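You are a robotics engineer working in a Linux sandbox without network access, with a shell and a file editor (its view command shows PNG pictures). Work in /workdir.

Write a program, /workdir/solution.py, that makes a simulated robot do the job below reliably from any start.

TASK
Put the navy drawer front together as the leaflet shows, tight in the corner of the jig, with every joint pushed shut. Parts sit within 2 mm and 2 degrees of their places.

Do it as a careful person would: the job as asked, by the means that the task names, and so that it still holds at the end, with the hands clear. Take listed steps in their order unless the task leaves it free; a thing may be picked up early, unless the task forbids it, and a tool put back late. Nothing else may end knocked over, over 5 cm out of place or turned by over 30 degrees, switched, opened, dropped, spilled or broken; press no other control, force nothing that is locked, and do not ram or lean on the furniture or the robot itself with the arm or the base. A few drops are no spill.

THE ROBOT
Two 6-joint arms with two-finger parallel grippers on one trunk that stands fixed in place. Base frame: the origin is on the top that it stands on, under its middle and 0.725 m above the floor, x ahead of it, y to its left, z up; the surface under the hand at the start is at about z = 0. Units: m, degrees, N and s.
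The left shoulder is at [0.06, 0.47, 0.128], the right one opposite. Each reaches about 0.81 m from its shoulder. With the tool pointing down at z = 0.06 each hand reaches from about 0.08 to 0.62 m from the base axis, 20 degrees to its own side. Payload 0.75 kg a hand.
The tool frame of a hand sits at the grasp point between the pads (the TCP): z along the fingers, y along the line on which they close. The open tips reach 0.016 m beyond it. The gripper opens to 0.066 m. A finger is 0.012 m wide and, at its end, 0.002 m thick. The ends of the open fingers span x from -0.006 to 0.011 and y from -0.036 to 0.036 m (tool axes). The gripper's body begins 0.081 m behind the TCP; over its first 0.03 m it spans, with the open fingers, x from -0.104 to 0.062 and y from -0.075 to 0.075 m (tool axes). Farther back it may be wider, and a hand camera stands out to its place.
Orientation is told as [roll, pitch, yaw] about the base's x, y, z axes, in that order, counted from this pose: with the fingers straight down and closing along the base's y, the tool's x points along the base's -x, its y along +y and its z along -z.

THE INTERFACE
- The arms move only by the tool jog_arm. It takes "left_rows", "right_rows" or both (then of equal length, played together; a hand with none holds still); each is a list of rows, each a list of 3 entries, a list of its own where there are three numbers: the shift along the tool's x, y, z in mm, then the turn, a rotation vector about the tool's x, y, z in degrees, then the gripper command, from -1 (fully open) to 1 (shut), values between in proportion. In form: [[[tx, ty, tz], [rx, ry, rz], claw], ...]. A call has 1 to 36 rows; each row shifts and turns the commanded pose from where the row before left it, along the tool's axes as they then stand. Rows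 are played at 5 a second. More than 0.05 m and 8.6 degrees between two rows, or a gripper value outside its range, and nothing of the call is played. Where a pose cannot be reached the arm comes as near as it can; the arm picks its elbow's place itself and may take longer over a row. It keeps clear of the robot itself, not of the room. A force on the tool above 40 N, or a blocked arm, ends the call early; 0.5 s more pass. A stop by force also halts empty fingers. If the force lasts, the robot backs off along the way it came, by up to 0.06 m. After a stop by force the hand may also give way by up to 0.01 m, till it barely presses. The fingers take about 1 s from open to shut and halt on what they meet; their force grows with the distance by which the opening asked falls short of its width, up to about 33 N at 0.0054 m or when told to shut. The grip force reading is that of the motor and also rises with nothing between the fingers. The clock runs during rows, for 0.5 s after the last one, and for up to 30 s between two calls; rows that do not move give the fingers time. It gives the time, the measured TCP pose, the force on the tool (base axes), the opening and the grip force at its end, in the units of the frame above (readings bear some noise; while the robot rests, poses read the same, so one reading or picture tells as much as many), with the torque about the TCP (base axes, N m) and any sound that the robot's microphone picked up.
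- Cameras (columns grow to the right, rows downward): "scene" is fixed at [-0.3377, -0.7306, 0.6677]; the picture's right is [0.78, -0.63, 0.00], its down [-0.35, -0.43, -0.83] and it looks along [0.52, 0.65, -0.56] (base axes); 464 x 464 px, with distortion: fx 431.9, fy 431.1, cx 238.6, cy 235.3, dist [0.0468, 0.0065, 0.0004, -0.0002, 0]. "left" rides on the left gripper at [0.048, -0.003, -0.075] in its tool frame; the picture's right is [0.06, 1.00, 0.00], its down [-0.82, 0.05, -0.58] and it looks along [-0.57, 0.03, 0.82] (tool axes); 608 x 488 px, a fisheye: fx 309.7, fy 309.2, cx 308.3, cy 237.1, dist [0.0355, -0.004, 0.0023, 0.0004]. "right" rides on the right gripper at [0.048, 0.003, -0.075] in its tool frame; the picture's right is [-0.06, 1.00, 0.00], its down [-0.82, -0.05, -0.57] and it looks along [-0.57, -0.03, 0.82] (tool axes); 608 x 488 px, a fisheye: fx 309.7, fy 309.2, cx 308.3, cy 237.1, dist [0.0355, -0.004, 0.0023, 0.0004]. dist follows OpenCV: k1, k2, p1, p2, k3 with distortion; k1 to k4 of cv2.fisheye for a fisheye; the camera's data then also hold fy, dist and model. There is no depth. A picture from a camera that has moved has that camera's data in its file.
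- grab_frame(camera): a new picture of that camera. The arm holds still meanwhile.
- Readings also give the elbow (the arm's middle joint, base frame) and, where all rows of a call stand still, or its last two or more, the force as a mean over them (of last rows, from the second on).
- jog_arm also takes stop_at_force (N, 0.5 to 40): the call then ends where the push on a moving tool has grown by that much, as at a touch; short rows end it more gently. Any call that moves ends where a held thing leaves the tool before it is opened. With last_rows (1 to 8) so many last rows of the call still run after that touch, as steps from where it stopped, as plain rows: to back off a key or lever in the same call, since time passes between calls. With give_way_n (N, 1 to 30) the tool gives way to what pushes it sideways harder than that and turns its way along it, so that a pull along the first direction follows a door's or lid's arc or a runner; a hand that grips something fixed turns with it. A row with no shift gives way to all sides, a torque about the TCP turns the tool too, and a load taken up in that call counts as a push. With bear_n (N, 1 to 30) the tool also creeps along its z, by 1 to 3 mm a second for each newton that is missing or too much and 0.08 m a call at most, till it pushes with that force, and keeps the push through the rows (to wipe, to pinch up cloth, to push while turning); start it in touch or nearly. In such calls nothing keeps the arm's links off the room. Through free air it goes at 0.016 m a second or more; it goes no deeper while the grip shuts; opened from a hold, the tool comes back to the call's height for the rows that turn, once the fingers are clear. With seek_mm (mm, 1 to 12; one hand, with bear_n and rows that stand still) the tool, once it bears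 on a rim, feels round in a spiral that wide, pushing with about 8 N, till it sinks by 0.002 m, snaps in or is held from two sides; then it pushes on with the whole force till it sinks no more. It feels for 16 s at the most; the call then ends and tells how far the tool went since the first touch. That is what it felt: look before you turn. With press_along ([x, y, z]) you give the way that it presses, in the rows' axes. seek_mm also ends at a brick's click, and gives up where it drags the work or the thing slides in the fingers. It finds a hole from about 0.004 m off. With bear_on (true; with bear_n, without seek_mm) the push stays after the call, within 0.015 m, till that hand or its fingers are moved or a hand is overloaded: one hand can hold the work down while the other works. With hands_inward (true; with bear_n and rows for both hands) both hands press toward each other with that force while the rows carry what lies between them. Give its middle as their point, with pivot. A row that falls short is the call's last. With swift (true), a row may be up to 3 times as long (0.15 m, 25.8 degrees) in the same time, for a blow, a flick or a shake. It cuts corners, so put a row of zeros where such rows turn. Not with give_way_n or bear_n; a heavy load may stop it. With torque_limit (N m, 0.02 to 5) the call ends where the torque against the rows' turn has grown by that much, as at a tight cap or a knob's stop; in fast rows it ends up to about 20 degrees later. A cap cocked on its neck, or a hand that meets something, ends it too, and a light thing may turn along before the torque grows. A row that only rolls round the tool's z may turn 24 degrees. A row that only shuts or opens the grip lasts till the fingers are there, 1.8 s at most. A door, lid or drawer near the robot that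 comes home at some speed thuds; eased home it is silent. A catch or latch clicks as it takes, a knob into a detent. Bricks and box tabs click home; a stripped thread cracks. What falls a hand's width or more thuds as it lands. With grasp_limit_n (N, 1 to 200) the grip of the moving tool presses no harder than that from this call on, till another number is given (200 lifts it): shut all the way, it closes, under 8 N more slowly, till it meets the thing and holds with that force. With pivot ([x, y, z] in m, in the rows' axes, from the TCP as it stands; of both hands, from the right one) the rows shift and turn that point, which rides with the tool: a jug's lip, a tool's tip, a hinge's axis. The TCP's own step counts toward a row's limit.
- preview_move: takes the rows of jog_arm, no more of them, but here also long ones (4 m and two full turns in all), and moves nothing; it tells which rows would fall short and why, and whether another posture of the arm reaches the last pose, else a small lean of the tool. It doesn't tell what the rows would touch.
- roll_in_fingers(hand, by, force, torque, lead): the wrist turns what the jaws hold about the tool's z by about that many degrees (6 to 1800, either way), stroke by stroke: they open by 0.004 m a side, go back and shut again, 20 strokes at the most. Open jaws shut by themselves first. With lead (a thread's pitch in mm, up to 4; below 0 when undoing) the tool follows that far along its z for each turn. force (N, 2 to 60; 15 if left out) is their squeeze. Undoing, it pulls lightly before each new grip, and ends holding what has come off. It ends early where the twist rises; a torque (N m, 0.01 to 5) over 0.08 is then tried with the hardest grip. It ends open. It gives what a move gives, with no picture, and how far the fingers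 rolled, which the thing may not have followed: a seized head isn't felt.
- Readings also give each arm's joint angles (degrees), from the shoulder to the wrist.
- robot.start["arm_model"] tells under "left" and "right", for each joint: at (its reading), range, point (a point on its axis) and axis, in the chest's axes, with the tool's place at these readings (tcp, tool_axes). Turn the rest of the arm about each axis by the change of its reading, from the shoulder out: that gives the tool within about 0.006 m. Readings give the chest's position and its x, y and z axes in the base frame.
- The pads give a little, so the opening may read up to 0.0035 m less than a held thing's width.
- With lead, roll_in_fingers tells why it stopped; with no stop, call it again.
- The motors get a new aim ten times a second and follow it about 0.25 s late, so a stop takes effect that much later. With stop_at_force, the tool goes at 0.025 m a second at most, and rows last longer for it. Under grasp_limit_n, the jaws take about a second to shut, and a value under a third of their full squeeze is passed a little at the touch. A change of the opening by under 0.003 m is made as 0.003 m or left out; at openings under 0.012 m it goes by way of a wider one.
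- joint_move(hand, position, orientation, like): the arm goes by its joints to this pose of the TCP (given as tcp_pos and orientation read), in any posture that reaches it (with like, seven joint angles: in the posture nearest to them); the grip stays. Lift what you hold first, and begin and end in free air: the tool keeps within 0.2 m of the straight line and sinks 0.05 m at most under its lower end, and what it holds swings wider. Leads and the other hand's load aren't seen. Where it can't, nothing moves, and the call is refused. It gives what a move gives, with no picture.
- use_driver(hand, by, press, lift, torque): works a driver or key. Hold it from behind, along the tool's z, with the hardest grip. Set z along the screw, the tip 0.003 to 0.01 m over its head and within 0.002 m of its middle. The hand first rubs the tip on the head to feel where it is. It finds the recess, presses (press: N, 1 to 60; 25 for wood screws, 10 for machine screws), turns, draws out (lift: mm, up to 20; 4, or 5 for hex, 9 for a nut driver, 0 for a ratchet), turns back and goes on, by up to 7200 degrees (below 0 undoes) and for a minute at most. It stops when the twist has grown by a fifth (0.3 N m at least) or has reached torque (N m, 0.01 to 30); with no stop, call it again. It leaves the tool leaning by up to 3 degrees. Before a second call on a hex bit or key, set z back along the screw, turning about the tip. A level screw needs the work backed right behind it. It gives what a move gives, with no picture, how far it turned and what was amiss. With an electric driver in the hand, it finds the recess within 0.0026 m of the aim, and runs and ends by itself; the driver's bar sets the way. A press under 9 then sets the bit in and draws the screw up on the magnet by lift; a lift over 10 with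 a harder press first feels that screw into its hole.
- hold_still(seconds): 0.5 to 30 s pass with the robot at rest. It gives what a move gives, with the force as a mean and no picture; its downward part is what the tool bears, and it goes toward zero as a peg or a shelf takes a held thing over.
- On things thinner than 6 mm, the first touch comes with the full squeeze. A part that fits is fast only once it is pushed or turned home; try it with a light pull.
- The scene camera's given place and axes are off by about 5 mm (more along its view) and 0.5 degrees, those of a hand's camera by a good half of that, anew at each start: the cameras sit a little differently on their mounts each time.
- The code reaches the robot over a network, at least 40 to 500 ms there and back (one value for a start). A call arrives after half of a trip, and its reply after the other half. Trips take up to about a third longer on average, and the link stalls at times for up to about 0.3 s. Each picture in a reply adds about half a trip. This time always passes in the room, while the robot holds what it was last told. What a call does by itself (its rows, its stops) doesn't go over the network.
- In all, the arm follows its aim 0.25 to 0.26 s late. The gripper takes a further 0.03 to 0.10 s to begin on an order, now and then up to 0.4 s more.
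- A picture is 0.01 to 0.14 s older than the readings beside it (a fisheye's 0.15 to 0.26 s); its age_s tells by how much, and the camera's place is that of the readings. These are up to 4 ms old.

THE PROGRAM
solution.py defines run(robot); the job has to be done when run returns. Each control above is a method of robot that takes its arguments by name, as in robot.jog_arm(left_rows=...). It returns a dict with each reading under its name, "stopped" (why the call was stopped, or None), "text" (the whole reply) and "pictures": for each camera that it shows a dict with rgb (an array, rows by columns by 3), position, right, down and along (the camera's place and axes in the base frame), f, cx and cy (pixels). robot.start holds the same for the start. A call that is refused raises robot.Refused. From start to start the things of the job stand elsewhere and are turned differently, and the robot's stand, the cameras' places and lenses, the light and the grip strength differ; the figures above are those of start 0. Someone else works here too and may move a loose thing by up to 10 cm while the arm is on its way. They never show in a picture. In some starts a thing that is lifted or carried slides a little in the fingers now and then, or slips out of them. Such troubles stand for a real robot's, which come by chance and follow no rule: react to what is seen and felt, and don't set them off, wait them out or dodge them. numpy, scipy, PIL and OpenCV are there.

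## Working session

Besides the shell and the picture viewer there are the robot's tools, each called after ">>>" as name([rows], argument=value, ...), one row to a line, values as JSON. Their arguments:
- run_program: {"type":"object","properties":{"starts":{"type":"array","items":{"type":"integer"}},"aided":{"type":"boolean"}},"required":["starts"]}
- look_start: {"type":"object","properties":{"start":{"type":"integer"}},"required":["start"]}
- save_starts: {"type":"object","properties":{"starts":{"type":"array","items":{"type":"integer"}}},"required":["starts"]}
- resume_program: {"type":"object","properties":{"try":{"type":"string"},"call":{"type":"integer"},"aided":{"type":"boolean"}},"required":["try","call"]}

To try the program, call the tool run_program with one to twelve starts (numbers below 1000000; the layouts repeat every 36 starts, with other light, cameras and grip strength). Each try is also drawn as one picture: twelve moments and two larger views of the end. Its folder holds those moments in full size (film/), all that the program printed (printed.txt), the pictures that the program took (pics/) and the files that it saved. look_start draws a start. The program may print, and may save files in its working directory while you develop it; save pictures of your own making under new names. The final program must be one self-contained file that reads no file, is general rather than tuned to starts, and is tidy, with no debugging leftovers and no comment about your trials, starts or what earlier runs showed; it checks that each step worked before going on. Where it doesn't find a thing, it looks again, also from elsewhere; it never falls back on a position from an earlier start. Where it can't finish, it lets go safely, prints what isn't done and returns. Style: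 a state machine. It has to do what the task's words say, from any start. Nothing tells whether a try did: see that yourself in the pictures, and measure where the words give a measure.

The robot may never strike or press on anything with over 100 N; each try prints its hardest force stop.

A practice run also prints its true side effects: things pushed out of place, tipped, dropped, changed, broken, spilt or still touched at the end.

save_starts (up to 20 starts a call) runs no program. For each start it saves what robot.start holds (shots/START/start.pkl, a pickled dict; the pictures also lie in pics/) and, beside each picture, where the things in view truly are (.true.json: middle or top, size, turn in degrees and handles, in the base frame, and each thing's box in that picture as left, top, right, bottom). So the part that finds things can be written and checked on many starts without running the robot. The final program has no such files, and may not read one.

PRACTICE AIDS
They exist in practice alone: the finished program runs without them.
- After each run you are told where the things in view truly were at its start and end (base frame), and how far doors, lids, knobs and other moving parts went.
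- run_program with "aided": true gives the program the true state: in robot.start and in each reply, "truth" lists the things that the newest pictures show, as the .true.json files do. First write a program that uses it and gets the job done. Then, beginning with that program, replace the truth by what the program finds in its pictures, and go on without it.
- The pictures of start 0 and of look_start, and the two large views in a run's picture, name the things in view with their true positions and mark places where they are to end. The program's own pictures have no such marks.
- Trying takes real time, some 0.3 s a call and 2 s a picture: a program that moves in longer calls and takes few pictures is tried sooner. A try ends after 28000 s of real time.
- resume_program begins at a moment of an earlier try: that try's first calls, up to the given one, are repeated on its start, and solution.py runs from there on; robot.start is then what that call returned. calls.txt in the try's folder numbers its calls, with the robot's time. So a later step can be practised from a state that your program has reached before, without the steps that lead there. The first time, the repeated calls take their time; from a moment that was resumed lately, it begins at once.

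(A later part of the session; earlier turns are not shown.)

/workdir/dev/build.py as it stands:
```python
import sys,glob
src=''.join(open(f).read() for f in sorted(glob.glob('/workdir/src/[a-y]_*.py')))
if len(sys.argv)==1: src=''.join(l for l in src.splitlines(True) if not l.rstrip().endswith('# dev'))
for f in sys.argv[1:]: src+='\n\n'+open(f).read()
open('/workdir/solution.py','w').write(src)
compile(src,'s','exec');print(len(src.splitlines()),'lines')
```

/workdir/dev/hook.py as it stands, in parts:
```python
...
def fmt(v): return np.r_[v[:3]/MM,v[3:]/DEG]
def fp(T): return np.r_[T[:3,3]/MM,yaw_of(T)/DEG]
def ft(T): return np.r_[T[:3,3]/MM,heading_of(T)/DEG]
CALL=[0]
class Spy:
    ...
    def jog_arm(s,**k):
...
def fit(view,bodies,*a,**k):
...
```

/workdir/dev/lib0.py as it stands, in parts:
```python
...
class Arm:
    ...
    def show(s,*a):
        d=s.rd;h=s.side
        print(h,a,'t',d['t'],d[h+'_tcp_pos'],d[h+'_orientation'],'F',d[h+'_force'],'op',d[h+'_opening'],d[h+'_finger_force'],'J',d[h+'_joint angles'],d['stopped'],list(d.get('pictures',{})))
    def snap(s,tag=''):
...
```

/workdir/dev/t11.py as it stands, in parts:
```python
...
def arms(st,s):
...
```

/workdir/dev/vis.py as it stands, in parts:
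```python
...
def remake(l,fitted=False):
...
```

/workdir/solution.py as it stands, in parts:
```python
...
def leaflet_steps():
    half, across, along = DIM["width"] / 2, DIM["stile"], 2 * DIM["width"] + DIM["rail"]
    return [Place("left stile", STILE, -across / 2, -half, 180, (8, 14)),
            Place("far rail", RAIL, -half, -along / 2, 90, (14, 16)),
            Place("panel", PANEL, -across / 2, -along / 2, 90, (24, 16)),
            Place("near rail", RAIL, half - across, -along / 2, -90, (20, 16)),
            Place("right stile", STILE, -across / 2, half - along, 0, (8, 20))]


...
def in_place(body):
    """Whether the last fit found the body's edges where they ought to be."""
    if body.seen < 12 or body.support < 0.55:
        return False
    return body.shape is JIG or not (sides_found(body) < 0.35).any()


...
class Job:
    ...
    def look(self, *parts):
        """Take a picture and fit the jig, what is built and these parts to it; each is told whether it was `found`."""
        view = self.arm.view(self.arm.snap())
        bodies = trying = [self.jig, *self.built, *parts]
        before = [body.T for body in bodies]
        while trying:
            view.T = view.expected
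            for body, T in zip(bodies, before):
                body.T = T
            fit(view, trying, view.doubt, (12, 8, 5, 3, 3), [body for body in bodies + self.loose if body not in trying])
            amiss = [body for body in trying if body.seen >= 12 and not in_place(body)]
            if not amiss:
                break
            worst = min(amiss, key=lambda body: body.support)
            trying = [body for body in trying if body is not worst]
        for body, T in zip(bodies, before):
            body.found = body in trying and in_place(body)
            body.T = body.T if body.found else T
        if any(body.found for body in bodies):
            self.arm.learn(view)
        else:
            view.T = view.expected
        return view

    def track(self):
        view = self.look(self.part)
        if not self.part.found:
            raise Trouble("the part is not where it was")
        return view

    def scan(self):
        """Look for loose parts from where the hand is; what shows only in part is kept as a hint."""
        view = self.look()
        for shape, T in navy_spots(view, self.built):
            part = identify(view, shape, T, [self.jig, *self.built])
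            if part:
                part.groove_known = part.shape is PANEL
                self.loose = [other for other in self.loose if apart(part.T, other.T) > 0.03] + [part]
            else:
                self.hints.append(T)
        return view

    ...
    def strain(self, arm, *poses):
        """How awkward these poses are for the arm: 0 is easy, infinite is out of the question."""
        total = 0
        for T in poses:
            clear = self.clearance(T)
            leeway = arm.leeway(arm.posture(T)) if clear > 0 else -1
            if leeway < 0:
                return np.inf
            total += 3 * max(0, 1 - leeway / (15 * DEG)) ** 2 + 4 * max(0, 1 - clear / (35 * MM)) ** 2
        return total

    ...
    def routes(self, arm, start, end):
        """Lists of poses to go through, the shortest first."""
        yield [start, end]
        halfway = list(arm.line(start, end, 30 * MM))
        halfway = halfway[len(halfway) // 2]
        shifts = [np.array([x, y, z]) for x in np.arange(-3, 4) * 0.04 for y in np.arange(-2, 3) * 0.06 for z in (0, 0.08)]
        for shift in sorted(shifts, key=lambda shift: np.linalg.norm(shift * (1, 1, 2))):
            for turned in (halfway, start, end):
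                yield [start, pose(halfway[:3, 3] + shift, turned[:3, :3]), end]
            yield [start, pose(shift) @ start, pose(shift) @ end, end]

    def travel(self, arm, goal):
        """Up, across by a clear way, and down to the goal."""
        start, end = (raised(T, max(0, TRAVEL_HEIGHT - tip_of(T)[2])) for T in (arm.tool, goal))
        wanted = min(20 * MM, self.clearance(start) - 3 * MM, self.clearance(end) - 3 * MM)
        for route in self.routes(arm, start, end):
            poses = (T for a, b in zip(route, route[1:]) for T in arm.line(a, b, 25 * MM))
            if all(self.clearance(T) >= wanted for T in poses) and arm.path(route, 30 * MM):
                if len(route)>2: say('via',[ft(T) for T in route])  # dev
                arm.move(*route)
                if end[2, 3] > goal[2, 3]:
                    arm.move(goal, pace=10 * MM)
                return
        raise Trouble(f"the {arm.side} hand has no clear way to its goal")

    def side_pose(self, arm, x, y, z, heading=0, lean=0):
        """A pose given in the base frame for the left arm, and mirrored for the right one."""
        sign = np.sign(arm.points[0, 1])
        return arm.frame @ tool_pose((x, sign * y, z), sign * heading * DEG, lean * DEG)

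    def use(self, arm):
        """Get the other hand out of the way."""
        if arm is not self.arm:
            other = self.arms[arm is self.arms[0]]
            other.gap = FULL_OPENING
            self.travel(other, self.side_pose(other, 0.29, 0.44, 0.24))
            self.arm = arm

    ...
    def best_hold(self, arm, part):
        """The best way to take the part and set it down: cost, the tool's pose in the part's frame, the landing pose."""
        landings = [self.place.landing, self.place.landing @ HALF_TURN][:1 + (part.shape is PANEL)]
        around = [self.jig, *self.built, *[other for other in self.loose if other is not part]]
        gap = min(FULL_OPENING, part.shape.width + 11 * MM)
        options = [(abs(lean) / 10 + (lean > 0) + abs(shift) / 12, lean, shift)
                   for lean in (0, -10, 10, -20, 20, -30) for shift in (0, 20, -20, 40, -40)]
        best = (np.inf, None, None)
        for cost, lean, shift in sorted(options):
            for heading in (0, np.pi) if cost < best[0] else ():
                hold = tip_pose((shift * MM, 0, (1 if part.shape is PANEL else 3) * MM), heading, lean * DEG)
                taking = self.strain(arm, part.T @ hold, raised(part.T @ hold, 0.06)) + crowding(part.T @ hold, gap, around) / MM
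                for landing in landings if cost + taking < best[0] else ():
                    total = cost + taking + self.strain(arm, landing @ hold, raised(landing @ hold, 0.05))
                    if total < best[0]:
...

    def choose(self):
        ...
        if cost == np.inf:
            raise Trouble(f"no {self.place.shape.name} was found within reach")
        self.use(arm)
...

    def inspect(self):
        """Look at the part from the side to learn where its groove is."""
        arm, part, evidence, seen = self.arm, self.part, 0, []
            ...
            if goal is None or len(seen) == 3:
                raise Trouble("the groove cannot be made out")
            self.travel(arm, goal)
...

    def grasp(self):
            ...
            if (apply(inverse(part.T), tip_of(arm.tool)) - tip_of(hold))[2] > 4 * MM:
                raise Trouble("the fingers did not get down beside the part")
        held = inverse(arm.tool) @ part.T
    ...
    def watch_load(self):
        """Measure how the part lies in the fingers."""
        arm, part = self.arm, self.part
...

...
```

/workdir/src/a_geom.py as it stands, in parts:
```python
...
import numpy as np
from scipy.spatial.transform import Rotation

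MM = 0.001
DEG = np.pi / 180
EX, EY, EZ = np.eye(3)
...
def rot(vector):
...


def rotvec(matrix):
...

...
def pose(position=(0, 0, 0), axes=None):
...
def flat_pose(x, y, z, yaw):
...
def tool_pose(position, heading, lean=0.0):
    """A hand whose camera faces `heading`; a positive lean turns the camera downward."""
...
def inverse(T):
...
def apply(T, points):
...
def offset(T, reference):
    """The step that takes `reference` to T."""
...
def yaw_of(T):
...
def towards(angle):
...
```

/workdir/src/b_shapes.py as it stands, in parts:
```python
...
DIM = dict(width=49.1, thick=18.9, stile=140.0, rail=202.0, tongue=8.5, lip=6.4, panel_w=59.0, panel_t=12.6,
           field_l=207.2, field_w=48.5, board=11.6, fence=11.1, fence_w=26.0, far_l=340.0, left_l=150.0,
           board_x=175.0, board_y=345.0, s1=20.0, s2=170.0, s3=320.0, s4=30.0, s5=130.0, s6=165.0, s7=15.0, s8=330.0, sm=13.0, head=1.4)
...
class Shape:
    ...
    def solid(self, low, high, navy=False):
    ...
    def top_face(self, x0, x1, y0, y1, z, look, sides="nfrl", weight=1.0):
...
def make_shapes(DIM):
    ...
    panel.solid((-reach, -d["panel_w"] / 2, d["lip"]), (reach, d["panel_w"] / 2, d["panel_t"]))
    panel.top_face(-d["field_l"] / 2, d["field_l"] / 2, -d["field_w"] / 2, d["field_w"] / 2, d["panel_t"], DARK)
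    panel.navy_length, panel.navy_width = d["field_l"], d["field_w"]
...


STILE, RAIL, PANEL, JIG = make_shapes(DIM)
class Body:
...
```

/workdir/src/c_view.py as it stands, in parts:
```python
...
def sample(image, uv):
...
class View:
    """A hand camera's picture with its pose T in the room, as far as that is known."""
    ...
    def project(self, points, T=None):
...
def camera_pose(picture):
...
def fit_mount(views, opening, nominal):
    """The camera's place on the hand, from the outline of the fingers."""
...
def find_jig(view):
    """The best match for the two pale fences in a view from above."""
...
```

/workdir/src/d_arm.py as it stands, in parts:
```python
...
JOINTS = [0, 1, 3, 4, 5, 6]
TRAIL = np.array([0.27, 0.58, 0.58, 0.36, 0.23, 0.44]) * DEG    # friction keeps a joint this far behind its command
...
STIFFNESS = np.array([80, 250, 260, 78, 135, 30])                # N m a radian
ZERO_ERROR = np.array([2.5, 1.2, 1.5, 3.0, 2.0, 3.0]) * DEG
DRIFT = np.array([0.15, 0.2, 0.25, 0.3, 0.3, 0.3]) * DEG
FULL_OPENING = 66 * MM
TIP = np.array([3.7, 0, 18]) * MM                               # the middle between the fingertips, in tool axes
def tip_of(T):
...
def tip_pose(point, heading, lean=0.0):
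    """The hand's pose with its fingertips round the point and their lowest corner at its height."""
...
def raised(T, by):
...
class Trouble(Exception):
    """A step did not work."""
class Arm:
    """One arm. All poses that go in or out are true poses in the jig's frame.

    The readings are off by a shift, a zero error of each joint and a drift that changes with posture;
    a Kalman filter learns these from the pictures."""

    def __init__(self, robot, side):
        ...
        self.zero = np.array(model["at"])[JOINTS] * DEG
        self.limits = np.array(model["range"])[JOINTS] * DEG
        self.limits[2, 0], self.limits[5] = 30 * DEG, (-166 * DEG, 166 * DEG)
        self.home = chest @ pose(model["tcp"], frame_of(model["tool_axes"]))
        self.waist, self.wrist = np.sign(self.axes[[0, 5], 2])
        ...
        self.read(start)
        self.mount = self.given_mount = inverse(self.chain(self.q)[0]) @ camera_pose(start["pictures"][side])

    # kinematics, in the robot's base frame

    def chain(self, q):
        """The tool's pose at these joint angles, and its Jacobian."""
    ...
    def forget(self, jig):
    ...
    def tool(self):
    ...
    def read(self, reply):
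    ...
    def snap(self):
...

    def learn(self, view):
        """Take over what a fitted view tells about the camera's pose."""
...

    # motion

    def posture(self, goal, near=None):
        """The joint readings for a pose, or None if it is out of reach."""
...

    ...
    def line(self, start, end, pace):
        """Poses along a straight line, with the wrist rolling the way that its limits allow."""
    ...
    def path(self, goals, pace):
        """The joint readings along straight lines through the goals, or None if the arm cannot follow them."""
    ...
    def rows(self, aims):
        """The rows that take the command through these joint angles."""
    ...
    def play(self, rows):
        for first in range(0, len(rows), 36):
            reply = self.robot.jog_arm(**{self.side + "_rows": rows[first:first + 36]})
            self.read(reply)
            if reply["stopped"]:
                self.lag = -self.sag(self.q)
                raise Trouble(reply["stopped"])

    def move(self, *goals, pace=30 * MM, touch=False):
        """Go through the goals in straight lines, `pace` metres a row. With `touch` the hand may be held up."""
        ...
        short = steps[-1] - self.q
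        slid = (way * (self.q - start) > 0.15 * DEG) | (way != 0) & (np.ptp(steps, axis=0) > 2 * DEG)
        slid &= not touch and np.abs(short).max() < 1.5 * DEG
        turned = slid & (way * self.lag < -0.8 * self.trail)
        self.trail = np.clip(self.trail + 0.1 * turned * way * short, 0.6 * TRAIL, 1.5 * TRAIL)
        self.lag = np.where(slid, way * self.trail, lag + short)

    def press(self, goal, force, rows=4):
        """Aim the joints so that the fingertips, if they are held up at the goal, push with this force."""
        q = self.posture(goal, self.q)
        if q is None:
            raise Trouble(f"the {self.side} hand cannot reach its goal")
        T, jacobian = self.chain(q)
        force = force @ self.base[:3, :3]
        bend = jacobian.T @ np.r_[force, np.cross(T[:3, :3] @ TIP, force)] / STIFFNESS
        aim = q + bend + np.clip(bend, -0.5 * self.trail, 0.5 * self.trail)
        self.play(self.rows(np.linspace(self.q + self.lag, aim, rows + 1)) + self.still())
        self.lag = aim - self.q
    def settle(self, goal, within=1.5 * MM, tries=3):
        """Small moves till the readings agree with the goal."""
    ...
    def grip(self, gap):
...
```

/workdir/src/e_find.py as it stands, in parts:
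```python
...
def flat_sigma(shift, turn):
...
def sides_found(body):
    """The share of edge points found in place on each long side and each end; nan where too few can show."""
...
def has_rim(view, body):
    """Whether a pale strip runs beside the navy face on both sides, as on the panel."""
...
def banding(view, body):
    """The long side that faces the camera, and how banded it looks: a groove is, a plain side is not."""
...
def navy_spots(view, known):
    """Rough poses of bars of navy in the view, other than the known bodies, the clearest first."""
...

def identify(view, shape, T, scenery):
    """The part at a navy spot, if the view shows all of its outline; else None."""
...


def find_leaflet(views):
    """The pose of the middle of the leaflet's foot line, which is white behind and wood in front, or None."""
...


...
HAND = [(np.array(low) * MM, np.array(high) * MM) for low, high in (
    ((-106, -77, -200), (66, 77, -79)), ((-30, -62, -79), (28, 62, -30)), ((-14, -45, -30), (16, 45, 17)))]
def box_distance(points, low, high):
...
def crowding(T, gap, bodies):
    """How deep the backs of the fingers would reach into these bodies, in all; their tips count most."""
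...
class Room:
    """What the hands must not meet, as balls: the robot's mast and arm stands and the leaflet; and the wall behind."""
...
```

View /workdir/v/a.png

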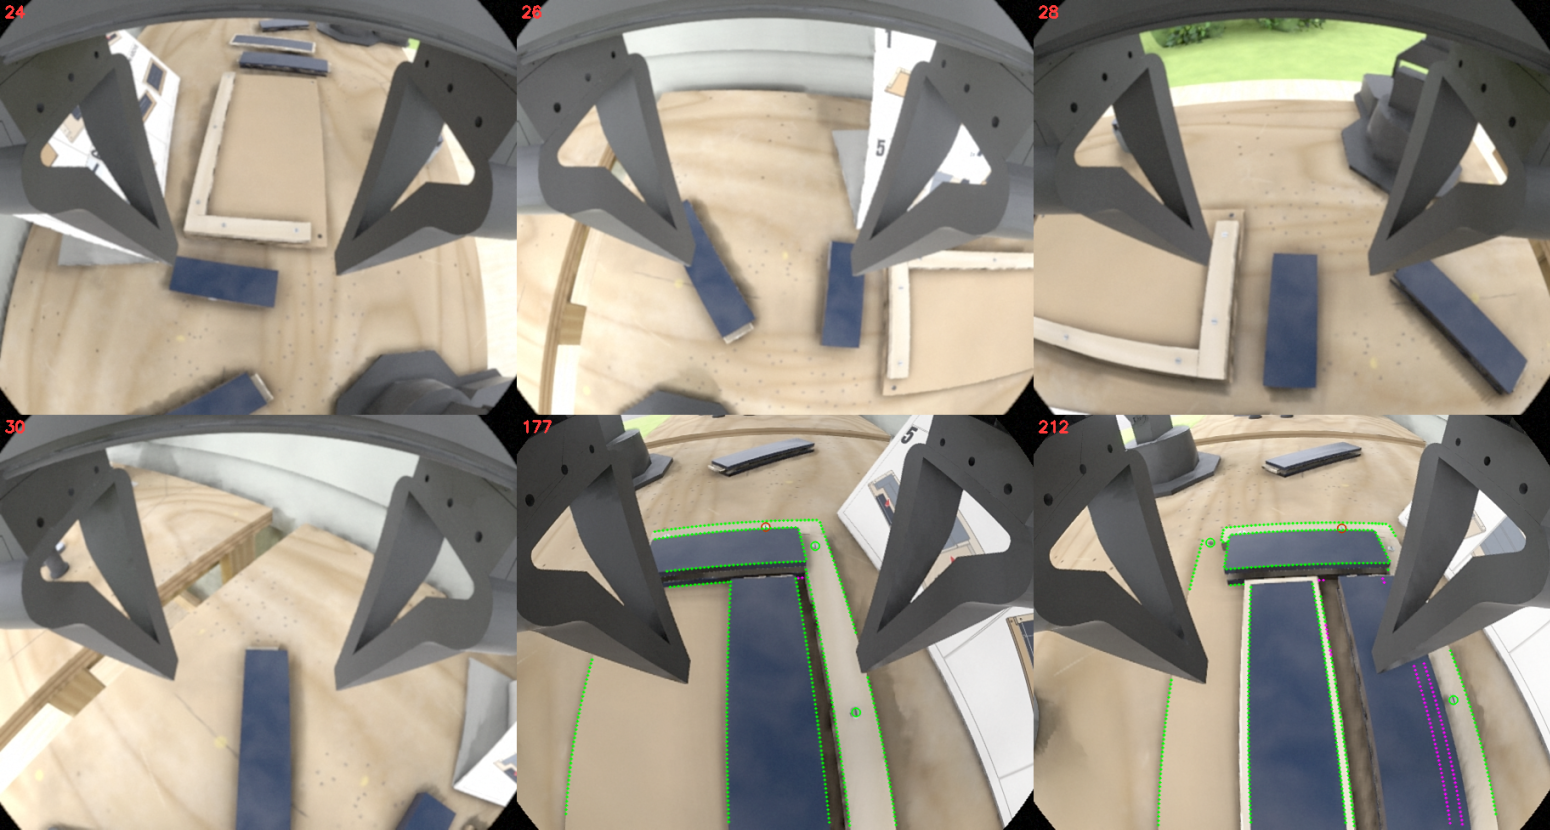

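```bash
cd /workdir; cp -r src /tmp/src_011; python3 - <<'E'
import re
def sub(f,a,b):
    s=open(f).read(); assert s.count(a)==1,(f,a,s.count(a)); open(f,'w').write(s.replace(a,b))
# ---- arm
f='src/d_arm.py'
sub(f,'''        self.limits = np.array(model["range"])[JOINTS] * DEG
        self.limits[2, 0], self.limits[5] = 30 * DEG, (-166 * DEG, 166 * DEG)
''','''        self.limits = (np.array(model["range"])[JOINTS] + (9, -9)) * DEG
        self.limits[2, 0] = 30 * DEG
''')
sub(f,'''DRIFT = np.array''','''MOST_BEND = 6.3 * DEG                                           # a joint held farther from its aim counts as blocked
DRIFT = np.array''')
sub(f,'''        self.mount = self.given_mount = inverse(self.chain(self.q)[0]) @ camera_pose(start["pictures"][side])
''','''        self.mount = self.given_mount = inverse(self.chain(self.q)[0]) @ camera_pose(start["pictures"][side])
        self.lens = None
''')
sub(f,'''    # motion
''','''    def sees(self, T, points):
        """The share of the points that the camera would show clear of the open fingers, with the hand at T."""
        return np.mean(sample(self.lens.room, self.lens.project(points, T @ self.mount)) > 12)

    # motion
''')
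sub(f,'''            reply = self.robot.jog_arm(**{self.side + "_rows": rows[first:first + 36]})
            self.read(reply)
''','''            try:
                reply = self.robot.jog_arm(**{self.side + "_rows": rows[first:first + 36]})
            except self.robot.Refused as refusal:
                raise Trouble(str(refusal))
            self.read(reply)
''')
sub(f,'''        slid = (way * (self.q - start) > 0.15 * DEG) | (way != 0) & (np.ptp(steps, axis=0) > 2 * DEG)
        slid &= not touch and np.abs(short).max() < 1.5 * DEG
        turned = slid & (way * self.lag < -0.8 * self.trail)
        self.trail = np.clip(self.trail + 0.1 * turned * way * short, 0.6 * TRAIL, 1.5 * TRAIL)
        self.lag = np.where(slid, way * self.trail, lag + short)

    def press(self, goal, force, rows=4):
        """Aim the joints so that the fingertips, if they are held up at the goal, push with this force."""
        q = self.posture(goal, self.q)
        if q is None:
            raise Trouble(f"the {self.side} hand cannot reach its goal")
        T, jacobian = self.chain(q)
        force = force @ self.base[:3, :3]
        bend = jacobian.T @ np.r_[force, np.cross(T[:3, :3] @ TIP, force)] / STIFFNESS
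        aim = q + bend + np.clip(bend, -0.5 * self.trail, 0.5 * self.trail)
''','''        if touch:
            self.lag = lag + short
            return
        slid = (way * (self.q - start) > 0.15 * DEG) | (way != 0) & (np.ptp(steps, axis=0) > 2 * DEG)
        turned = slid & (way * self.lag < -0.8 * self.trail) & (np.abs(short).max() < 1.5 * DEG)
        self.trail = np.clip(self.trail + 0.1 * turned * way * short, 0.6 * TRAIL, 1.5 * TRAIL)
        self.lag = np.where(slid, way * self.trail, np.clip(lag + short, -1.5 * self.trail, 1.5 * self.trail))

    def bend(self, q, force):
        """How far the joints give when the fingertips push with this force."""
        T, jacobian = self.chain(q)
        force = force @ self.base[:3, :3]
        return jacobian.T @ np.r_[force, np.cross(T[:3, :3] @ TIP, force)] / STIFFNESS

    def press(self, goal, force, rows=4):
        """Aim the joints so that the fingertips, if they are held up at the goal, push with this force."""
        q = self.posture(goal, self.q)
        if q is None:
            raise Trouble(f"the {self.side} hand cannot reach its goal")
        bend = self.bend(q, force)
        bend *= MOST_BEND / max(MOST_BEND, np.abs(bend).max())
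        aim = q + bend + np.clip(bend, -0.5 * self.trail, 0.5 * self.trail)
''')
# ---- shapes
f='src/b_shapes.py'
sub(f,'''    panel.top_face(''','''    panel.solid((-d["field_l"] / 2, -d["field_w"] / 2, d["lip"]), (d["field_l"] / 2, d["field_w"] / 2, d["panel_t"]), True)
    panel.solid((-d["rail"] / 2, d["tongue"] - d["panel_w"] / 2, 0), (d["rail"] / 2, d["panel_w"] / 2 - d["tongue"], d["lip"]))
    panel.top_face(''')
sub('src/a_geom.py','from scipy.spatial','from scipy.optimize import linprog\nfrom scipy.spatial')
# ---- finding
f='src/e_find.py'
s=open(f).read()
a=s.index('def identify(');b=s.index('def find_leaflet')
s=s[:a]+'''def resting(shape, T, bodies):
    """The pose in which a part at T's place lies on the bench and these bodies."""
    T = flat_pose(*T[:2, 3], 0, yaw_of(T))
    feet = np.array([(x, y, low[2]) for low, high in shape.solids for x in np.linspace(low[0] + 3 * MM, high[0] - 3 * MM, 25)
                     for y in np.linspace(low[1] + 3 * MM, high[1] - 3 * MM, 7)])
    ground = np.zeros(len(feet))
    for body in bodies:
        local = apply(inverse(body.T) @ T, feet)[:, :2]
        for low, high in body.shape.solids:
            under = ((local > low[:2]) & (local < high[:2])).all(1)
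            ground[under] = np.maximum(ground[under], body.T[2, 3] + high[2])
    pitch, roll, height = linprog((0, 0, 1), -np.c_[feet[:, :2], np.ones(len(feet))], feet[:, 2] - ground, bounds=(None, None)).x
    return T @ pose(height * EZ, rot((np.arctan(roll), -np.arctan(pitch), 0)))


def whole(view, part):
    """Whether the outline was found all round; one end may lie on other navy."""
    sides = sides_found(part)
    ends = apply(part.T, np.outer((1, -1), EX * part.shape.length / 2))
    lost = np.isnan(sides[2:]) & (sample(view.room, view.project(ends)) > 20) & (part.T[2, 3] > DIM["board"] * MM + MM)
    return part.support > 0.65 and (sides[:2] > 0.5).all() and ((sides[2:] > 0.5) | lost).all() and not lost.all()


def identify(view, shape, T, scenery):
    """The part at a navy spot, if the view shows its outline; else None."""
    camera, fits = view.T, []
    on_jig = box_distance(T[None, :3, 3], *JIG.solids[0])[0] < shape.length / 2
    for shape in ([STILE] if shape is STILE else [PANEL, RAIL]):
        for height in (0, DIM["board"] * MM, 24 * MM)[:3 if on_jig else 1]:
            rise = (height + shape.height - 10 * MM) / (camera[2, 3] - 10 * MM)
            flat = Body(shape, pose(np.r_[(camera - T)[:2, 3] * rise / 2, height]) @ T, flat_sigma(10 * MM, 4 * DEG))
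            parts = [flat]
            for _ in range(2 * on_jig):
                parts.append(Body(shape, None, np.r_[np.array([10, 10, 2]) * MM, np.array([4, 2, 4]) * DEG]))
            for part, before in zip(parts, [None] + parts):
                if before:
                    part.T = resting(shape, before.T, scenery)
                fit(view, [part], view.doubt, (14, 9, 6, 4, 3), scenery)
                if whole(view, part) and has_rim(view, part) == (shape is PANEL):
                    afloat = np.abs(offset(resting(shape, part.T, scenery), part.T)[2:5] / (3 * MM, 4 * DEG, 4 * DEG)).max()
                    fits.append((np.mean(np.minimum(np.abs(part.error), 1.5)) + 0.15 * min(afloat, 2) + 0.05 * bool(before), len(fits), part))
                view.T = camera
    return min(fits)[2] if fits else None


'''+s[b:]
open(f,'w').write(s)
E
cat > src/f_job.py <<'E'


# ---------------------------------------------------------------- the job

class Place:
    """Where a part ends in the jig, where it is set down before it is pushed there, and along which axes it joins."""

    def __init__(self, name, shape, x, y, yaw, lead, joins):
        self.name, self.shape, self.joins = name, shape, joins
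        self.T = flat_pose(x * MM, y * MM, DIM["board"] * MM, yaw * DEG)
        self.landing = pose(np.r_[lead, 0] * -MM) @ self.T


def leaflet_steps():
    half, across, along = DIM["width"] / 2, DIM["stile"], 2 * DIM["width"] + DIM["rail"]
    return [Place("left stile", STILE, -across / 2, -half, 180, (8, 14), ()),
            Place("far rail", RAIL, -half, -along / 2, 90, (14, 16), (1,)),
            Place("panel", PANEL, -across / 2, -along / 2, 90, (24, 16), (0, 1)),
            Place("near rail", RAIL, half - across, -along / 2, -90, (20, 16), (0, 1)),
            Place("right stile", STILE, -across / 2, half - along, 0, (8, 20), (1,))]


HALF_TURN = flat_pose(0, 0, 0, np.pi)
TRAVEL_HEIGHT = 52 * MM
PUSHES = (8, 20, 26, 32, 32, 32)            # N, try by try
SHUT, ALLOWED = 0.9 * MM, 1.7 * MM
MOST_TROUBLES = 20
LOOKOUTS = [(0.27, 0.30, 0.27, -90, 10), (0.30, 0.36, 0.27, 0, 10), (0.30, 0.36, 0.27, 90, 10),
            (0.26, 0.28, 0.27, -135, 0), (0.40, 0.42, 0.27, 20, 10), (0.30, 0.10, 0.27, 0, 10),
            (0.28, 0.55, 0.27, 45, 10), (0.24, 0.20, 0.27, -170, 10), (0.42, 0.36, 0.27, -60, 10)]
FLAT_STRAYS = [flat_pose(x * MM, y * MM, 0, yaw * DEG) for x, y, yaw in
               [(0, 0, 0), (0, 0, 4), (0, 0, -4)] + [(k * x, k * y, 0) for k in (8, -8, 16, -16) for x, y in ((1, 0), (0, 1))]]
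HELD_STRAYS = [pose((x * MM, 0, z * MM), rot(pitch * DEG * EY)) for x, z in ((0, 0), (0, -6), (12, 0), (-12, 0))
               for pitch in (0, 7, -7, 15, -15)]


def in_place(body):
    """Whether the last fit found the body's edges where they ought to be."""
    if body.seen < 12 or body.support < 0.55:
        return False
    return body.shape is JIG or not (sides_found(body) < 0.35).any()


def apart(a, b):
    return np.linalg.norm((a - b)[:2, 3])


def extent(part):
    corners = [(x, y, 0) for low, high in part.shape.solids for x in (low[0], high[0]) for y in (low[1], high[1])]
    corners = apply(part.T, corners)
    return corners.min(0), corners.max(0)


def shortfall(part, axis):
    """How far the part still has to go along the axis, at the two ends of the side on which it is pushed."""
    corners = np.array([(x, y, 0) for x in (-0.5, 0.5) for y in (-0.5, 0.5)]) * (part.shape.length, part.shape.width, 0)
    home = apply(part.target, corners)
    ends = np.argsort(home[:, axis])[:2]
    return (home - apply(part.T, corners))[ends[np.argsort(home[ends, 1 - axis])], axis]


class Job:
    def __init__(self, robot):
        self.robot = robot
        self.arms = [Arm(robot, "left"), Arm(robot, "right")]
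        self.places = leaflet_steps()
        self.jig = Body(JIG, np.eye(4))
        self.loose, self.built, self.hints, self.visited, self.lookouts = [], [], [], [], []
        self.room = self.arm = self.part = self.held = None
        self.troubles = 0

    @property
    def place(self):
        return self.places[len(self.built)]

    # seeing

    def look(self, *parts):
        """Take a picture and fit the jig, what is built and these parts to it; each is told whether it was `found`."""
        view = self.arm.view(self.arm.snap())
        bodies = trying = [self.jig, *self.built, *parts]
        before = [body.T for body in bodies]
        while trying:
            view.T = view.expected
            for body, T in zip(bodies, before):
                body.T = T
            fit(view, trying, view.doubt, (12, 8, 5, 3, 3), [body for body in bodies + self.loose if body not in trying])
            amiss = [body for body in trying if body.seen >= 12 and not in_place(body)]
            if not amiss:
                break
            worst = min(amiss, key=lambda body: body.support)
            trying = [body for body in trying if body is not worst]
        for body, T in zip(bodies, before):
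            body.found, body.missed = body in trying and in_place(body), body not in trying
            body.T = body.T if body.found else T
        if any(body.found for body in bodies):
            self.arm.learn(view)
        else:
            view.T, view.spread = view.expected, view.doubt
        return view

    def refind(self, view, part, strays):
        """Look for a part that was missed a little way off."""
        camera, expected, fits = view.T, part.T, []
        scenery = [body for body in [self.jig, *self.built, *self.loose] if body is not part]
        for stray in strays:
            part.T = expected @ stray
            fit(view, [part], view.spread, (12, 8, 5, 3, 3), scenery)
            if in_place(part) and part.support > 0.7:
                fits.append((-part.good.sum(), len(fits), part.T))
            view.T = camera
        part.found = bool(fits)
        part.T = min(fits)[2] if fits else expected
        say('refind',part.shape.name,part.found,fmt(offset(part.T,expected)))  # dev

    def track(self):
        view = self.look(self.part)
        if not self.part.found:
            raise Trouble("the part is not where it was")
        return view

    def scan(self):
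        """Look for loose parts from where the hand is; what shows only in part is kept as a hint."""
        view = self.look()
        for shape, T in navy_spots(view, self.built):
            part = identify(view, shape, T, [self.jig, *self.built])
            if part:
                part.groove_known = part.shape is PANEL
                self.loose = [other for other in self.loose if apart(part.T, other.T) > 0.03] + [part]
            else:
                self.hints.append(T)
        return view

    def survey(self):
        """Measure the built parts from above."""
        low, high = extent(self.built[-1])
        middle = np.r_[(low + high)[:2] / 2, 0]
        self.overlook(pose(middle), high - low + 20 * MM, 0.13, 3)
        view = self.look()
        for part in self.built[::-1]:
            if part.missed:
                self.refind(view, part, FLAT_STRAYS)
        self.report()  # dev

    def report(self):  # dev
        say(' ',CALL[0],self.arm.side[0],'jig',int(self.jig.found),round(self.jig.support,2),*[f'| {p.found:d} {p.support:.2f} {fmt(offset(p.T,p.target))[[0,1,5]]}' for p in self.built])  # dev

    # moving

    def clearance(self, T):
        if self.room is None:
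            return np.inf
        load = np.inf if self.held is None else self.room.clearance(T @ self.held, self.part.shape.solids)
        return min(load, self.room.clearance(T, HAND))

    def strain(self, arm, *poses):
        """How awkward these poses are for the arm: 0 is easy, infinite is out of the question."""
        total = 0
        for T in poses:
            clear = self.clearance(T)
            leeway = arm.leeway(arm.posture(T)) if clear > 0 else -1
            if leeway < 0:
                return np.inf
            total += 3 * max(0, 1 - leeway / (15 * DEG)) ** 2 + 4 * max(0, 1 - clear / (35 * MM)) ** 2
        return total

    def easiest(self, arm, options):
        """Of (cost, pose) options, the least sum of cost and strain, and its pose."""
        best = (np.inf, None)
        for cost, T in sorted(options, key=lambda option: option[0]):
            if cost < best[0]:
                best = min(best, (cost + self.strain(arm, T), T), key=lambda option: option[0])
        return best

    def take_turn(self, options, loyalty):
        """Hand the work to the arm with the easiest of its options, and give that pose; None if neither has one."""
        best = [self.easiest(arm, options(arm)) for arm in self.arms]
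        n = int(np.argmin([cost + loyalty * (arm is not self.arm) for (cost, _), arm in zip(best, self.arms)]))
        if best[n][1] is not None:
            self.use(self.arms[n])
        return best[n][1]

    def routes(self, arm, start, end):
        """Lists of poses to go through, the shortest first."""
        yield [start, end]
        halfway = list(arm.line(start, end, 30 * MM))
        halfway = halfway[len(halfway) // 2]
        shifts = [np.array([x, y, z]) for x in np.arange(-3, 4) * 0.04 for y in np.arange(-2, 3) * 0.06 for z in (0, 0.08)]
        for shift in sorted(shifts, key=lambda shift: np.linalg.norm(shift * (1, 1, 2))):
            for turned in (halfway, start, end):
                yield [start, pose(halfway[:3, 3] + shift, turned[:3, :3]), end]
            yield [start, pose(shift) @ start, pose(shift) @ end, end]

    def travel(self, arm, goal):
        """Up, across by a clear way, and down to the goal."""
        start, end = (raised(T, max(0, TRAVEL_HEIGHT - tip_of(T)[2])) for T in (arm.tool, goal))
        wanted = min(20 * MM, self.clearance(start) - 3 * MM, self.clearance(end) - 3 * MM)
        for route in self.routes(arm, start, end):
            poses = (T for a, b in zip(route, route[1:]) for T in arm.line(a, b, 25 * MM))
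            if all(self.clearance(T) >= wanted for T in poses) and arm.path(route, 30 * MM):
                if len(route)>2: say('via',[ft(T) for T in route])  # dev
                arm.move(*route)
                arm.settle(end, 7 * MM, 2)
                if end[2, 3] > goal[2, 3]:
                    arm.move(goal, pace=10 * MM)
                return
        raise Trouble(f"the {arm.side} hand has no clear way to its goal")

    def side_pose(self, arm, x, y, z, heading=0, lean=0):
        """A pose given in the base frame for the left arm, and mirrored for the right one."""
        sign = np.sign(arm.points[0, 1])
        return arm.frame @ tool_pose((x, sign * y, z), sign * heading * DEG, lean * DEG)

    def park(self, arm):
        arm.gap = FULL_OPENING
        self.travel(arm, self.side_pose(arm, 0.29, 0.44, 0.24))

    def use(self, arm):
        """Get the other hand out of the way."""
        if arm is not self.arm:
            self.park(self.arms[arm is self.arms[0]])
            self.arm = arm

    def overlook(self, T, size, height, loyalty, turn=0.0):
        """Bring a hand to where it sees the whole of a rectangle round T, facing along it or turned by `turn`."""
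        rim = apply(T, [(x * size[0], y * size[1], 0.02) for x in np.linspace(-0.5, 0.5, 5) for y in np.linspace(-0.5, 0.5, 5)])
        yaw = yaw_of(T) + (size[1] > size[0]) * np.pi / 2
        poses = [(abs(np.sin(heading - yaw - turn)) / 2 + abs(lean - 5) / 30 + 6 * abs(back) + 15 * abs(up),
                  tool_pose(T[:3, 3] * (1, 1, 0) - back * towards(heading) + (height + up) * EZ, heading, lean * DEG))
                 for heading in yaw + np.arange(8) * np.pi / 4 for lean in (12, 0, 24, -15, -30)
                 for back in (-0.03, 0, 0.03, 0.06, 0.1) for up in (0, 0.04, -0.03)]
        goal = self.take_turn(lambda arm: [(cost + 15 * (1 - arm.sees(tool, rim)), tool) for cost, tool in poses], loyalty)
        if goal is None:
            raise Trouble("neither hand can look there")
        self.arm.gap = FULL_OPENING
        self.travel(self.arm, goal)

    # states

    def calibrate(self):
        """Find the jig with each hand, and learn from it how the camera sits and how the arm errs."""
        views = []
        for arm in self.arms[::-1]:
            self.use(arm)
            views.append(self.locate_jig(arm))
            y = -0.10 if arm.side == "left" else -0.24
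            for heading, lean, z in ((0, 5, 0.16), (60, 0, 0.13), (-60, 0, 0.13)):
                goal = tool_pose((-0.10, y, z), heading * DEG, lean * DEG)
                if self.strain(arm, goal) < np.inf:
                    self.travel(arm, goal)
                    views.append(self.look())
            for spot in LOOKOUTS[:2]:
                self.travel(arm, self.side_pose(arm, *spot))
                views.append(self.scan())
        self.room = Room(self.arms[0].frame, [arm.points[0] for arm in self.arms], find_leaflet(views))
        say('leaflet',fp(find_leaflet(views)),'base',fp(inverse(self.arms[0].frame)))  # dev
        self.lookouts = [(arm, spot) for spot in LOOKOUTS[2:] for arm in self.arms]
        return self.search

    def locate_jig(self, arm):
        pictures = [self.robot.start["pictures"][arm.side]]
        for x, y in ((0.27, 0), (0.24, 0.07), (0.30, -0.07), (0.20, 0), (0.32, 0.07)):
            arm.forget(np.eye(4))
            self.travel(arm, tool_pose((x, y + 0.03 + 0.05 * np.sign(arm.points[0, 1]), 0.26), 0, -5 * DEG))
            pictures.append(arm.snap())
            arm.mount, match = fit_mount([View(picture, arm.mount, FULL_OPENING) for picture in pictures], FULL_OPENING, arm.given_mount)
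            arm.forget(find_jig(arm.view(pictures[-1]))[1])
            view = arm.lens = arm.view(pictures[-1])
            fit(view, [self.jig], view.doubt, (20, 12, 8, 5, 3, 3))
            say('mount',round(match,2),'jig',round(self.jig.support,2),self.jig.seen)  # dev
            if match > 0.5 and in_place(self.jig):
                arm.learn(view)
                return view
        raise Trouble("the jig was not found")

    def search(self):
        """Follow up the hints, and go from lookout to lookout till the next part is known."""
        wanted = [place.shape for place in self.places[len(self.built):]]
        while self.hints and any(sum(part.shape is shape for part in self.loose) < wanted.count(shape) for shape in wanted):
            T = self.hints.pop()
            ahead = (inverse(self.arm.frame) @ T)[0, 3]
            if (ahead > 0.03 and all(apart(T, other) > 0.04 for other in [part.T for part in self.loose] + self.visited)
                    and self.room.clearance(T, [(np.zeros(3), np.zeros(3))]) > 0.01):
                self.visited.append(T)
                say('hint',fp(inverse(self.arms[0].frame)@T))  # dev
                self.overlook(flat_pose(*T[:2, 3], 0, yaw_of(T)), (0.27, 0.1), 0.2, 0.7, self.troubles * 0.8)
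                self.scan()
                return self.search
        if any(part.shape is self.place.shape for part in self.loose):
            return self.choose
        if not self.lookouts:
            raise Trouble(f"no {self.place.shape.name} was found")
        arm, spot = self.lookouts.pop(0)
        if self.strain(arm, self.side_pose(arm, *spot)) < np.inf:
            self.use(arm)
            arm.gap = FULL_OPENING
            self.travel(arm, self.side_pose(arm, *spot))
            self.scan()
        return self.search

    def best_hold(self, arm, part):
        """The best way to take the part and set it down: cost, the tool's pose in the part's frame, the landing pose."""
        landings = [self.place.landing, self.place.landing @ HALF_TURN][:1 + (part.shape is PANEL)]
        around = [self.jig, *self.built, *[other for other in self.loose if other is not part]]
        gap = min(FULL_OPENING, part.shape.width + 11 * MM)
        options = [(abs(lean) / 10 + (lean > 0) + abs(shift) / 12, lean, shift)
                   for lean in (0, -10, 10, -20, 20, -30) for shift in (0, 20, -20, 40, -40)]
        best = (np.inf, None, None)
        for cost, lean, shift in sorted(options):
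            for heading in (0, np.pi) if cost < best[0] else ():
                hold = tip_pose((shift * MM, 0, (1 if part.shape is PANEL else 3) * MM), heading, lean * DEG)
                taking = self.strain(arm, part.T @ hold, raised(part.T @ hold, 0.06)) + crowding(part.T @ hold, gap, around) / MM
                for landing in landings if cost + taking < best[0] else ():
                    total = cost + taking + self.strain(arm, landing @ hold, raised(landing @ hold, 0.05))
                    if total < best[0]:
                        best = (total, hold, landing)
        return best

    def choose(self):
        """Pick a part for the next place, and a hand. A part on the jig goes first, then those on the left."""
        say([(p.shape.name,fp(inverse(self.arms[0].frame)@p.T)) for p in self.loose])  # dev
        options = [(self.best_hold(arm, part)[0] - 3 * (part.T[1, 3] > 0) - 30 * (part.T[2, 3] > 3 * MM) - part.groove_known, part, arm)
                   for part in self.loose if part.shape is self.place.shape for arm in self.arms]
        cost, self.part, arm = min(options, key=lambda option: option[0])
        if cost == np.inf:
            raise Trouble(f"no {self.place.shape.name} lies within reach")
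        self.use(arm)
        return self.grasp if self.part.groove_known else self.inspect

    def inspect(self):
        """Look at the part from the side to learn where its groove is."""
        arm, part, evidence, seen = self.arm, self.part, 0, []
        arm.gap = FULL_OPENING
        while abs(evidence) < 0.013:
            _, goal = self.easiest(arm, [
                ((lean + 25) / 20 + abs(slant) / 20 + 3 * seen.count(side),
                 part.T @ flat_pose(0, 0, 0, slant * DEG) @ tool_pose((0, side * back, 0.09), -side * np.pi / 2, lean * DEG))
                for side in (1, -1) for slant in (0, 25, -25) for lean, back in ((-25, 0.06), (-10, 0.075), (5, 0.09), (20, 0.11))])
            if goal is None or len(seen) == 3:
                raise Trouble("the groove cannot be made out")
            self.travel(arm, goal)
            side, bands = banding(self.track(), part)
            say('bands',side,bands)  # dev
            seen.append(side)
            evidence += 0 if np.isnan(bands) else side * (bands - 0.05)
        if evidence < 0:
            part.T = part.T @ HALF_TURN
        part.groove_known = True
        return self.choose

    def grasp(self):
        arm, part = self.arm, self.part
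        cost, hold, self.landing = self.best_hold(arm, part)
        say('hold',round(cost,1),ft(hold),np.arcsin(hold[0,2])/DEG)  # dev
        arm.gap = FULL_OPENING
        self.travel(arm, part.T @ raised(hold, 0.07))
        self.track()
        arm.gap = min(FULL_OPENING, part.shape.width + 11 * MM)
        arm.move(part.T @ raised(hold, 0.04), pace=12 * MM)
        self.track()
        for _ in range(5):
            arm.move(part.T @ raised(hold, part.shape.height + 4 * MM), pace=8 * MM)
            self.track()
            miss = apply(inverse(part.T), tip_of(arm.tool)) - tip_of(hold)
            say('hover',miss/MM)  # dev
            if abs(miss[1]) < (arm.opening - part.shape.width) / 2 - 2.2 * MM:
                break
        for _ in range(3):
            arm.move(part.T @ hold, pace=6 * MM, touch=True)
            self.track()
            miss = apply(inverse(part.T), tip_of(arm.tool)) - tip_of(hold)
            say('down',miss/MM,arm.force)  # dev
            if miss[2] < 2.5 * MM:
                break
        if miss[2] > 4 * MM:
            raise Trouble("the fingers did not get down beside the part")
        arm.grip(0)
        self.held = inverse(pose(miss * (1, 0, 1)) @ hold)
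        self.loose.remove(part)
        say('grip',arm.opening*1000,self.robot.last[arm.side+'_finger_force'],arm.force)  # dev
        self.feel_load()
        return self.carry

    def holding(self):
        return self.held is not None and abs(self.arm.opening - self.part.shape.width + 1 * MM) < 4 * MM

    def feel_load(self):
        if not self.holding():
            raise Trouble("the part is not in the fingers")

    def watch_load(self):
        """Measure how the part lies in the fingers."""
        arm, part = self.arm, self.part
        self.feel_load()
        part.T, part.sigma = arm.tool @ self.held, np.r_[np.array([8, 1, 3]) * MM, np.array([1, 5, 1]) * DEG]
        view = self.look(part)
        if not part.found:
            self.refind(view, part, HELD_STRAYS)
        say('load',part.found,round(part.support,2),fmt(offset(inverse(part.T)@self.arm.tool@self.held,np.eye(4))),self.arm.opening*1000)  # dev
        if part.found:
            self.held = inverse(arm.tool) @ part.T

    def carry(self):
        arm = self.arm
        arm.move(raised(arm.tool, max(10 * MM, TRAVEL_HEIGHT - tip_of(arm.tool)[2])), pace=10 * MM)
        self.watch_load()
        self.travel(arm, raised(self.landing @ inverse(self.held), 0.038))
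        self.watch_load()
        return self.set_down

    def set_down(self):
        arm, part = self.arm, self.part
        for _ in range(4):
            arm.move(raised(self.landing @ inverse(self.held), 0.023), pace=8 * MM)
            arm.settle(raised(self.landing @ inverse(self.held), 0.023), 2 * MM, 2)
            self.watch_load()
            miss = offset(part.T, raised(self.landing, 0.023))
            if np.abs(miss[:2]).max() < 2.5 * MM and np.abs(miss[3:]).max() < 2 * DEG:
                break
        for _ in range(3):
            arm.move(raised(self.landing @ inverse(self.held), -1.5 * MM), pace=6 * MM, touch=True)
            self.watch_load()
            say('landed',fmt(offset(part.T,self.landing)),arm.force)  # dev
            if part.T[2, 3] - self.landing[2, 3] < 3 * MM:
                break
        arm.grip(part.shape.width + 6 * MM)
        part.T, part.sigma = flat_pose(*part.T[:2, 3], self.landing[2, 3], yaw_of(part.T)), flat_sigma(2 * MM, 1 * DEG)
        part.target = self.place.T @ (HALF_TURN if self.landing[:3, 0] @ self.place.T[:3, 0] < 0 else np.eye(4))
        self.built.append(part)
        self.part = self.held = None
        self.tries = np.zeros((len(self.built), 2), int)
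        arm.move(raised(arm.tool, 0.04), pace=8 * MM)
        return self.check

    def pusher(self, number, axis):
        """The part on which to push so that this one moves along the axis."""
        last = len(self.built) - 1
        if axis == 0:
            return min(last, 3) if self.built[number].shape is not STILE else number
        return last if number == 0 or last == 4 else number

    def check(self):
        """Measure what is built, and pick the next push, if one is needed."""
        self.survey()
        short = np.array([[shortfall(part, axis).max() for axis in (0, 1)] for part in self.built])
        for number in range(len(self.built))[::-1]:
            for axis in (0, 1):
                pusher = self.pusher(number, axis)
                tries = self.tries[pusher, axis]
                if short[number, axis] > (SHUT if tries < 2 else ALLOWED):
                    if tries == len(PUSHES) - 1:
                        return self.give_up
                    firm = np.ptp(short[:, axis]) > SHUT
                    self.order = pusher, axis, PUSHES[firm * (tries + (axis in self.places[pusher].joins))]
                    return self.push
        return self.search if len(self.built) < len(self.places) else self.finish

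    def push(self):
        """Push a part with the fingertips toward the far fence (axis 0) or the left one (axis 1)."""
        number, axis, force = self.order
        part, way, across = self.built[number], np.eye(3)[axis], np.eye(3)[1 - axis]
        self.tries[number, axis] += 1
        low, high = extent(part)
        ends, side = shortfall(part, axis), (high - low)[1 - axis]
        gap = 14 * MM if part.shape is RAIL and axis == 1 else min(side - 26 * MM, FULL_OPENING)
        point = (low + high) / 2
        point[axis], point[2] = low[axis] - 13 * MM, (DIM["board"] + 3.5) * MM
        if part.shape is RAIL and axis == 1:
            point -= part.T[:3, 1] * DIM["tongue"] * MM / 2
        elif side > 0.1 and abs(ends[1] - ends[0]) > SHUT and ends.max() < 9 * MM:
            point += across * np.sign(ends[1] - ends[0]) * (side - gap - 30 * MM) / 2
        poses = [(abs(lean + 10) / 10, tip_pose(point, axis * np.pi / 2, lean * DEG)) for lean in (-10, -18, 0, 8)]
        start = self.take_turn(lambda arm: [(cost + force * abs(np.cross(point - apply(arm.frame, arm.points[0]), way)[2]), T)
                                            for cost, T in poses], 0.7)
        if start is None:
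            raise Trouble("neither hand can push there")
        arm = self.arm
        say('shove',arm.side,'part',number,'axis',axis,'force',force,ft(start),'to go',ends/MM)  # dev
        arm.gap = FULL_OPENING
        self.travel(arm, raised(start, 0.05))
        self.look()
        self.report()  # dev
        arm.gap = gap
        arm.move(raised(start, 0.021), pace=8 * MM)
        arm.settle(raised(start, 0.021), 2 * MM)
        arm.move(start, pace=6 * MM)
        arm.settle(start, 2 * MM, 1)
        say(' before',(tip_of(arm.tool)-tip_of(start))/MM,arm.force)  # dev
        home = 7 * MM + ends.mean()

        def gone():
            return (tip_of(arm.tool) - tip_of(start)) @ way
        slant = way - 0.12 * EZ + 0.12 * across * (shortfall(part, 1 - axis).mean() < 3 * MM)
        try:
            arm.move(pose(way * (home + 1 * MM)) @ start, pace=4 * MM, touch=True)
            say(' slid',(tip_of(arm.tool)-tip_of(start)-way*home)/MM,arm.force)  # dev
            for newtons in np.linspace(force, 4, int(force / 5) + 1)[::-1]:
                arm.press(pose(way * gone()) @ start, newtons * slant)
                say(' press',round(newtons),(tip_of(arm.tool)-tip_of(start)-way*home)/MM,offset(arm.tool,start)[3:]/DEG,arm.force)  # dev
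        except Trouble:
            pass
        part.T = pose(way * np.clip(gone() - 7 * MM, 0, max(0, ends.mean()))) @ part.T
        arm.press(pose(way * (gone() - 8 * MM)) @ start, 0 * way)
        say(' back',(tip_of(arm.tool)-tip_of(start)-way*home)/MM,arm.force)  # dev
        arm.move(raised(arm.tool, 0.035), pace=12 * MM)
        return self.check

    def recover(self):
        """Go on with a part that is still held; else let go, rise, and look afresh."""
        arm, part = self.arm, self.part
        if self.held is not None:
            arm.grip(0)
            if self.holding():
                return self.carry
        if part is not None:
            self.loose = [other for other in self.loose if other is not part]
            self.hints = [part.T if self.held is None else arm.tool @ self.held]
        self.visited, self.lookouts = [], [(each, spot) for spot in LOOKOUTS for each in self.arms]
        self.part = self.held = None
        arm.grip(min(FULL_OPENING, max(arm.gap, arm.opening + 6 * MM)))
        arm.move(raised(arm.tool, max(0, TRAVEL_HEIGHT - tip_of(arm.tool)[2])), pace=10 * MM)
        if self.room is None:
            return self.calibrate
        return self.search if part is not None or not self.built else self.check

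    def finish(self):
        self.park(self.arm)
        print("The drawer front is together in the corner of the jig.")

    def give_up(self):
        print("Not done")
        self.park(self.arm)


def run(robot):
    job = Job(robot)
    state = job.calibrate
    while state:
        say('==',CALL[0],state.__name__)  # dev
        try:
            state = state()
        except Trouble as trouble:
            say('TROUBLE',CALL[0],trouble)  # dev
            job.troubles += 1
            state = job.recover if job.troubles < MOST_TROUBLES else job.give_up if job.troubles == MOST_TROUBLES else None
E
sed -i 's/MOST_TROUBLES = 20/MOST_TROUBLES = 8/' src/f_job.py
python3 dev/build.py dev/hook.py
cat > /tmp/a.py <<'E'
exec(open('dev/vis.py').read())
LOG,st=load('runs/011_start1')
say=print
for c in (284,24,26):
    l=[l for l in LOG if l['call']>=c][0];v=remake(l);v.T=l['fits'][0]['T']
    jig=Body(JIG,np.eye(4));P=leaflet_steps()
    built=[Body(p.shape,p.T) for p in P[:3]] if c>200 else []
    if built: built[2].T=pose((0,-.016,0))@built[2].T
    t=time.time()
    for shape,T in navy_spots(v,built):
        p=identify(v,shape,T,[jig,*built]);print(c,shape.name,T[:3,3],p and (p.shape.name,p.T[:3,3]/MM,rotvec(p.T[:3,:3])/DEG,p.support),time.time()-t)
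E
OMP_NUM_THREADS=1 python3 /tmp/a.py
```

```text
1494 lines
284 rail [-0.1  -0.31  0.  ] ('rail', array([-102.75, -305.38,   11.51]), array([ -1.01,  -3.16, 146.22]), np.float64(1.0)) 0.5144767761230469
24 stile [-0.04  0.12  0.  ] ('stile', array([-40.89, 117.48,  -0.  ]), array([ -0.  ,  -0.  , 160.12]), np.float64(1.0)) 0.09083867073059082
26 rail [-0.11  0.26  0.  ] ('rail', array([-114.93,  255.94,   -0.  ]), array([ -0. ,  -0. , 150.5]), np.float64(0.9910714285714286)) 0.10928654670715332
26 stile [-0.04  0.12  0.  ] ('stile', array([-41.31, 115.36,  -0.  ]), array([  0.,  -0., 160.]), np.float64(1.0)) 0.1931624412536621
```

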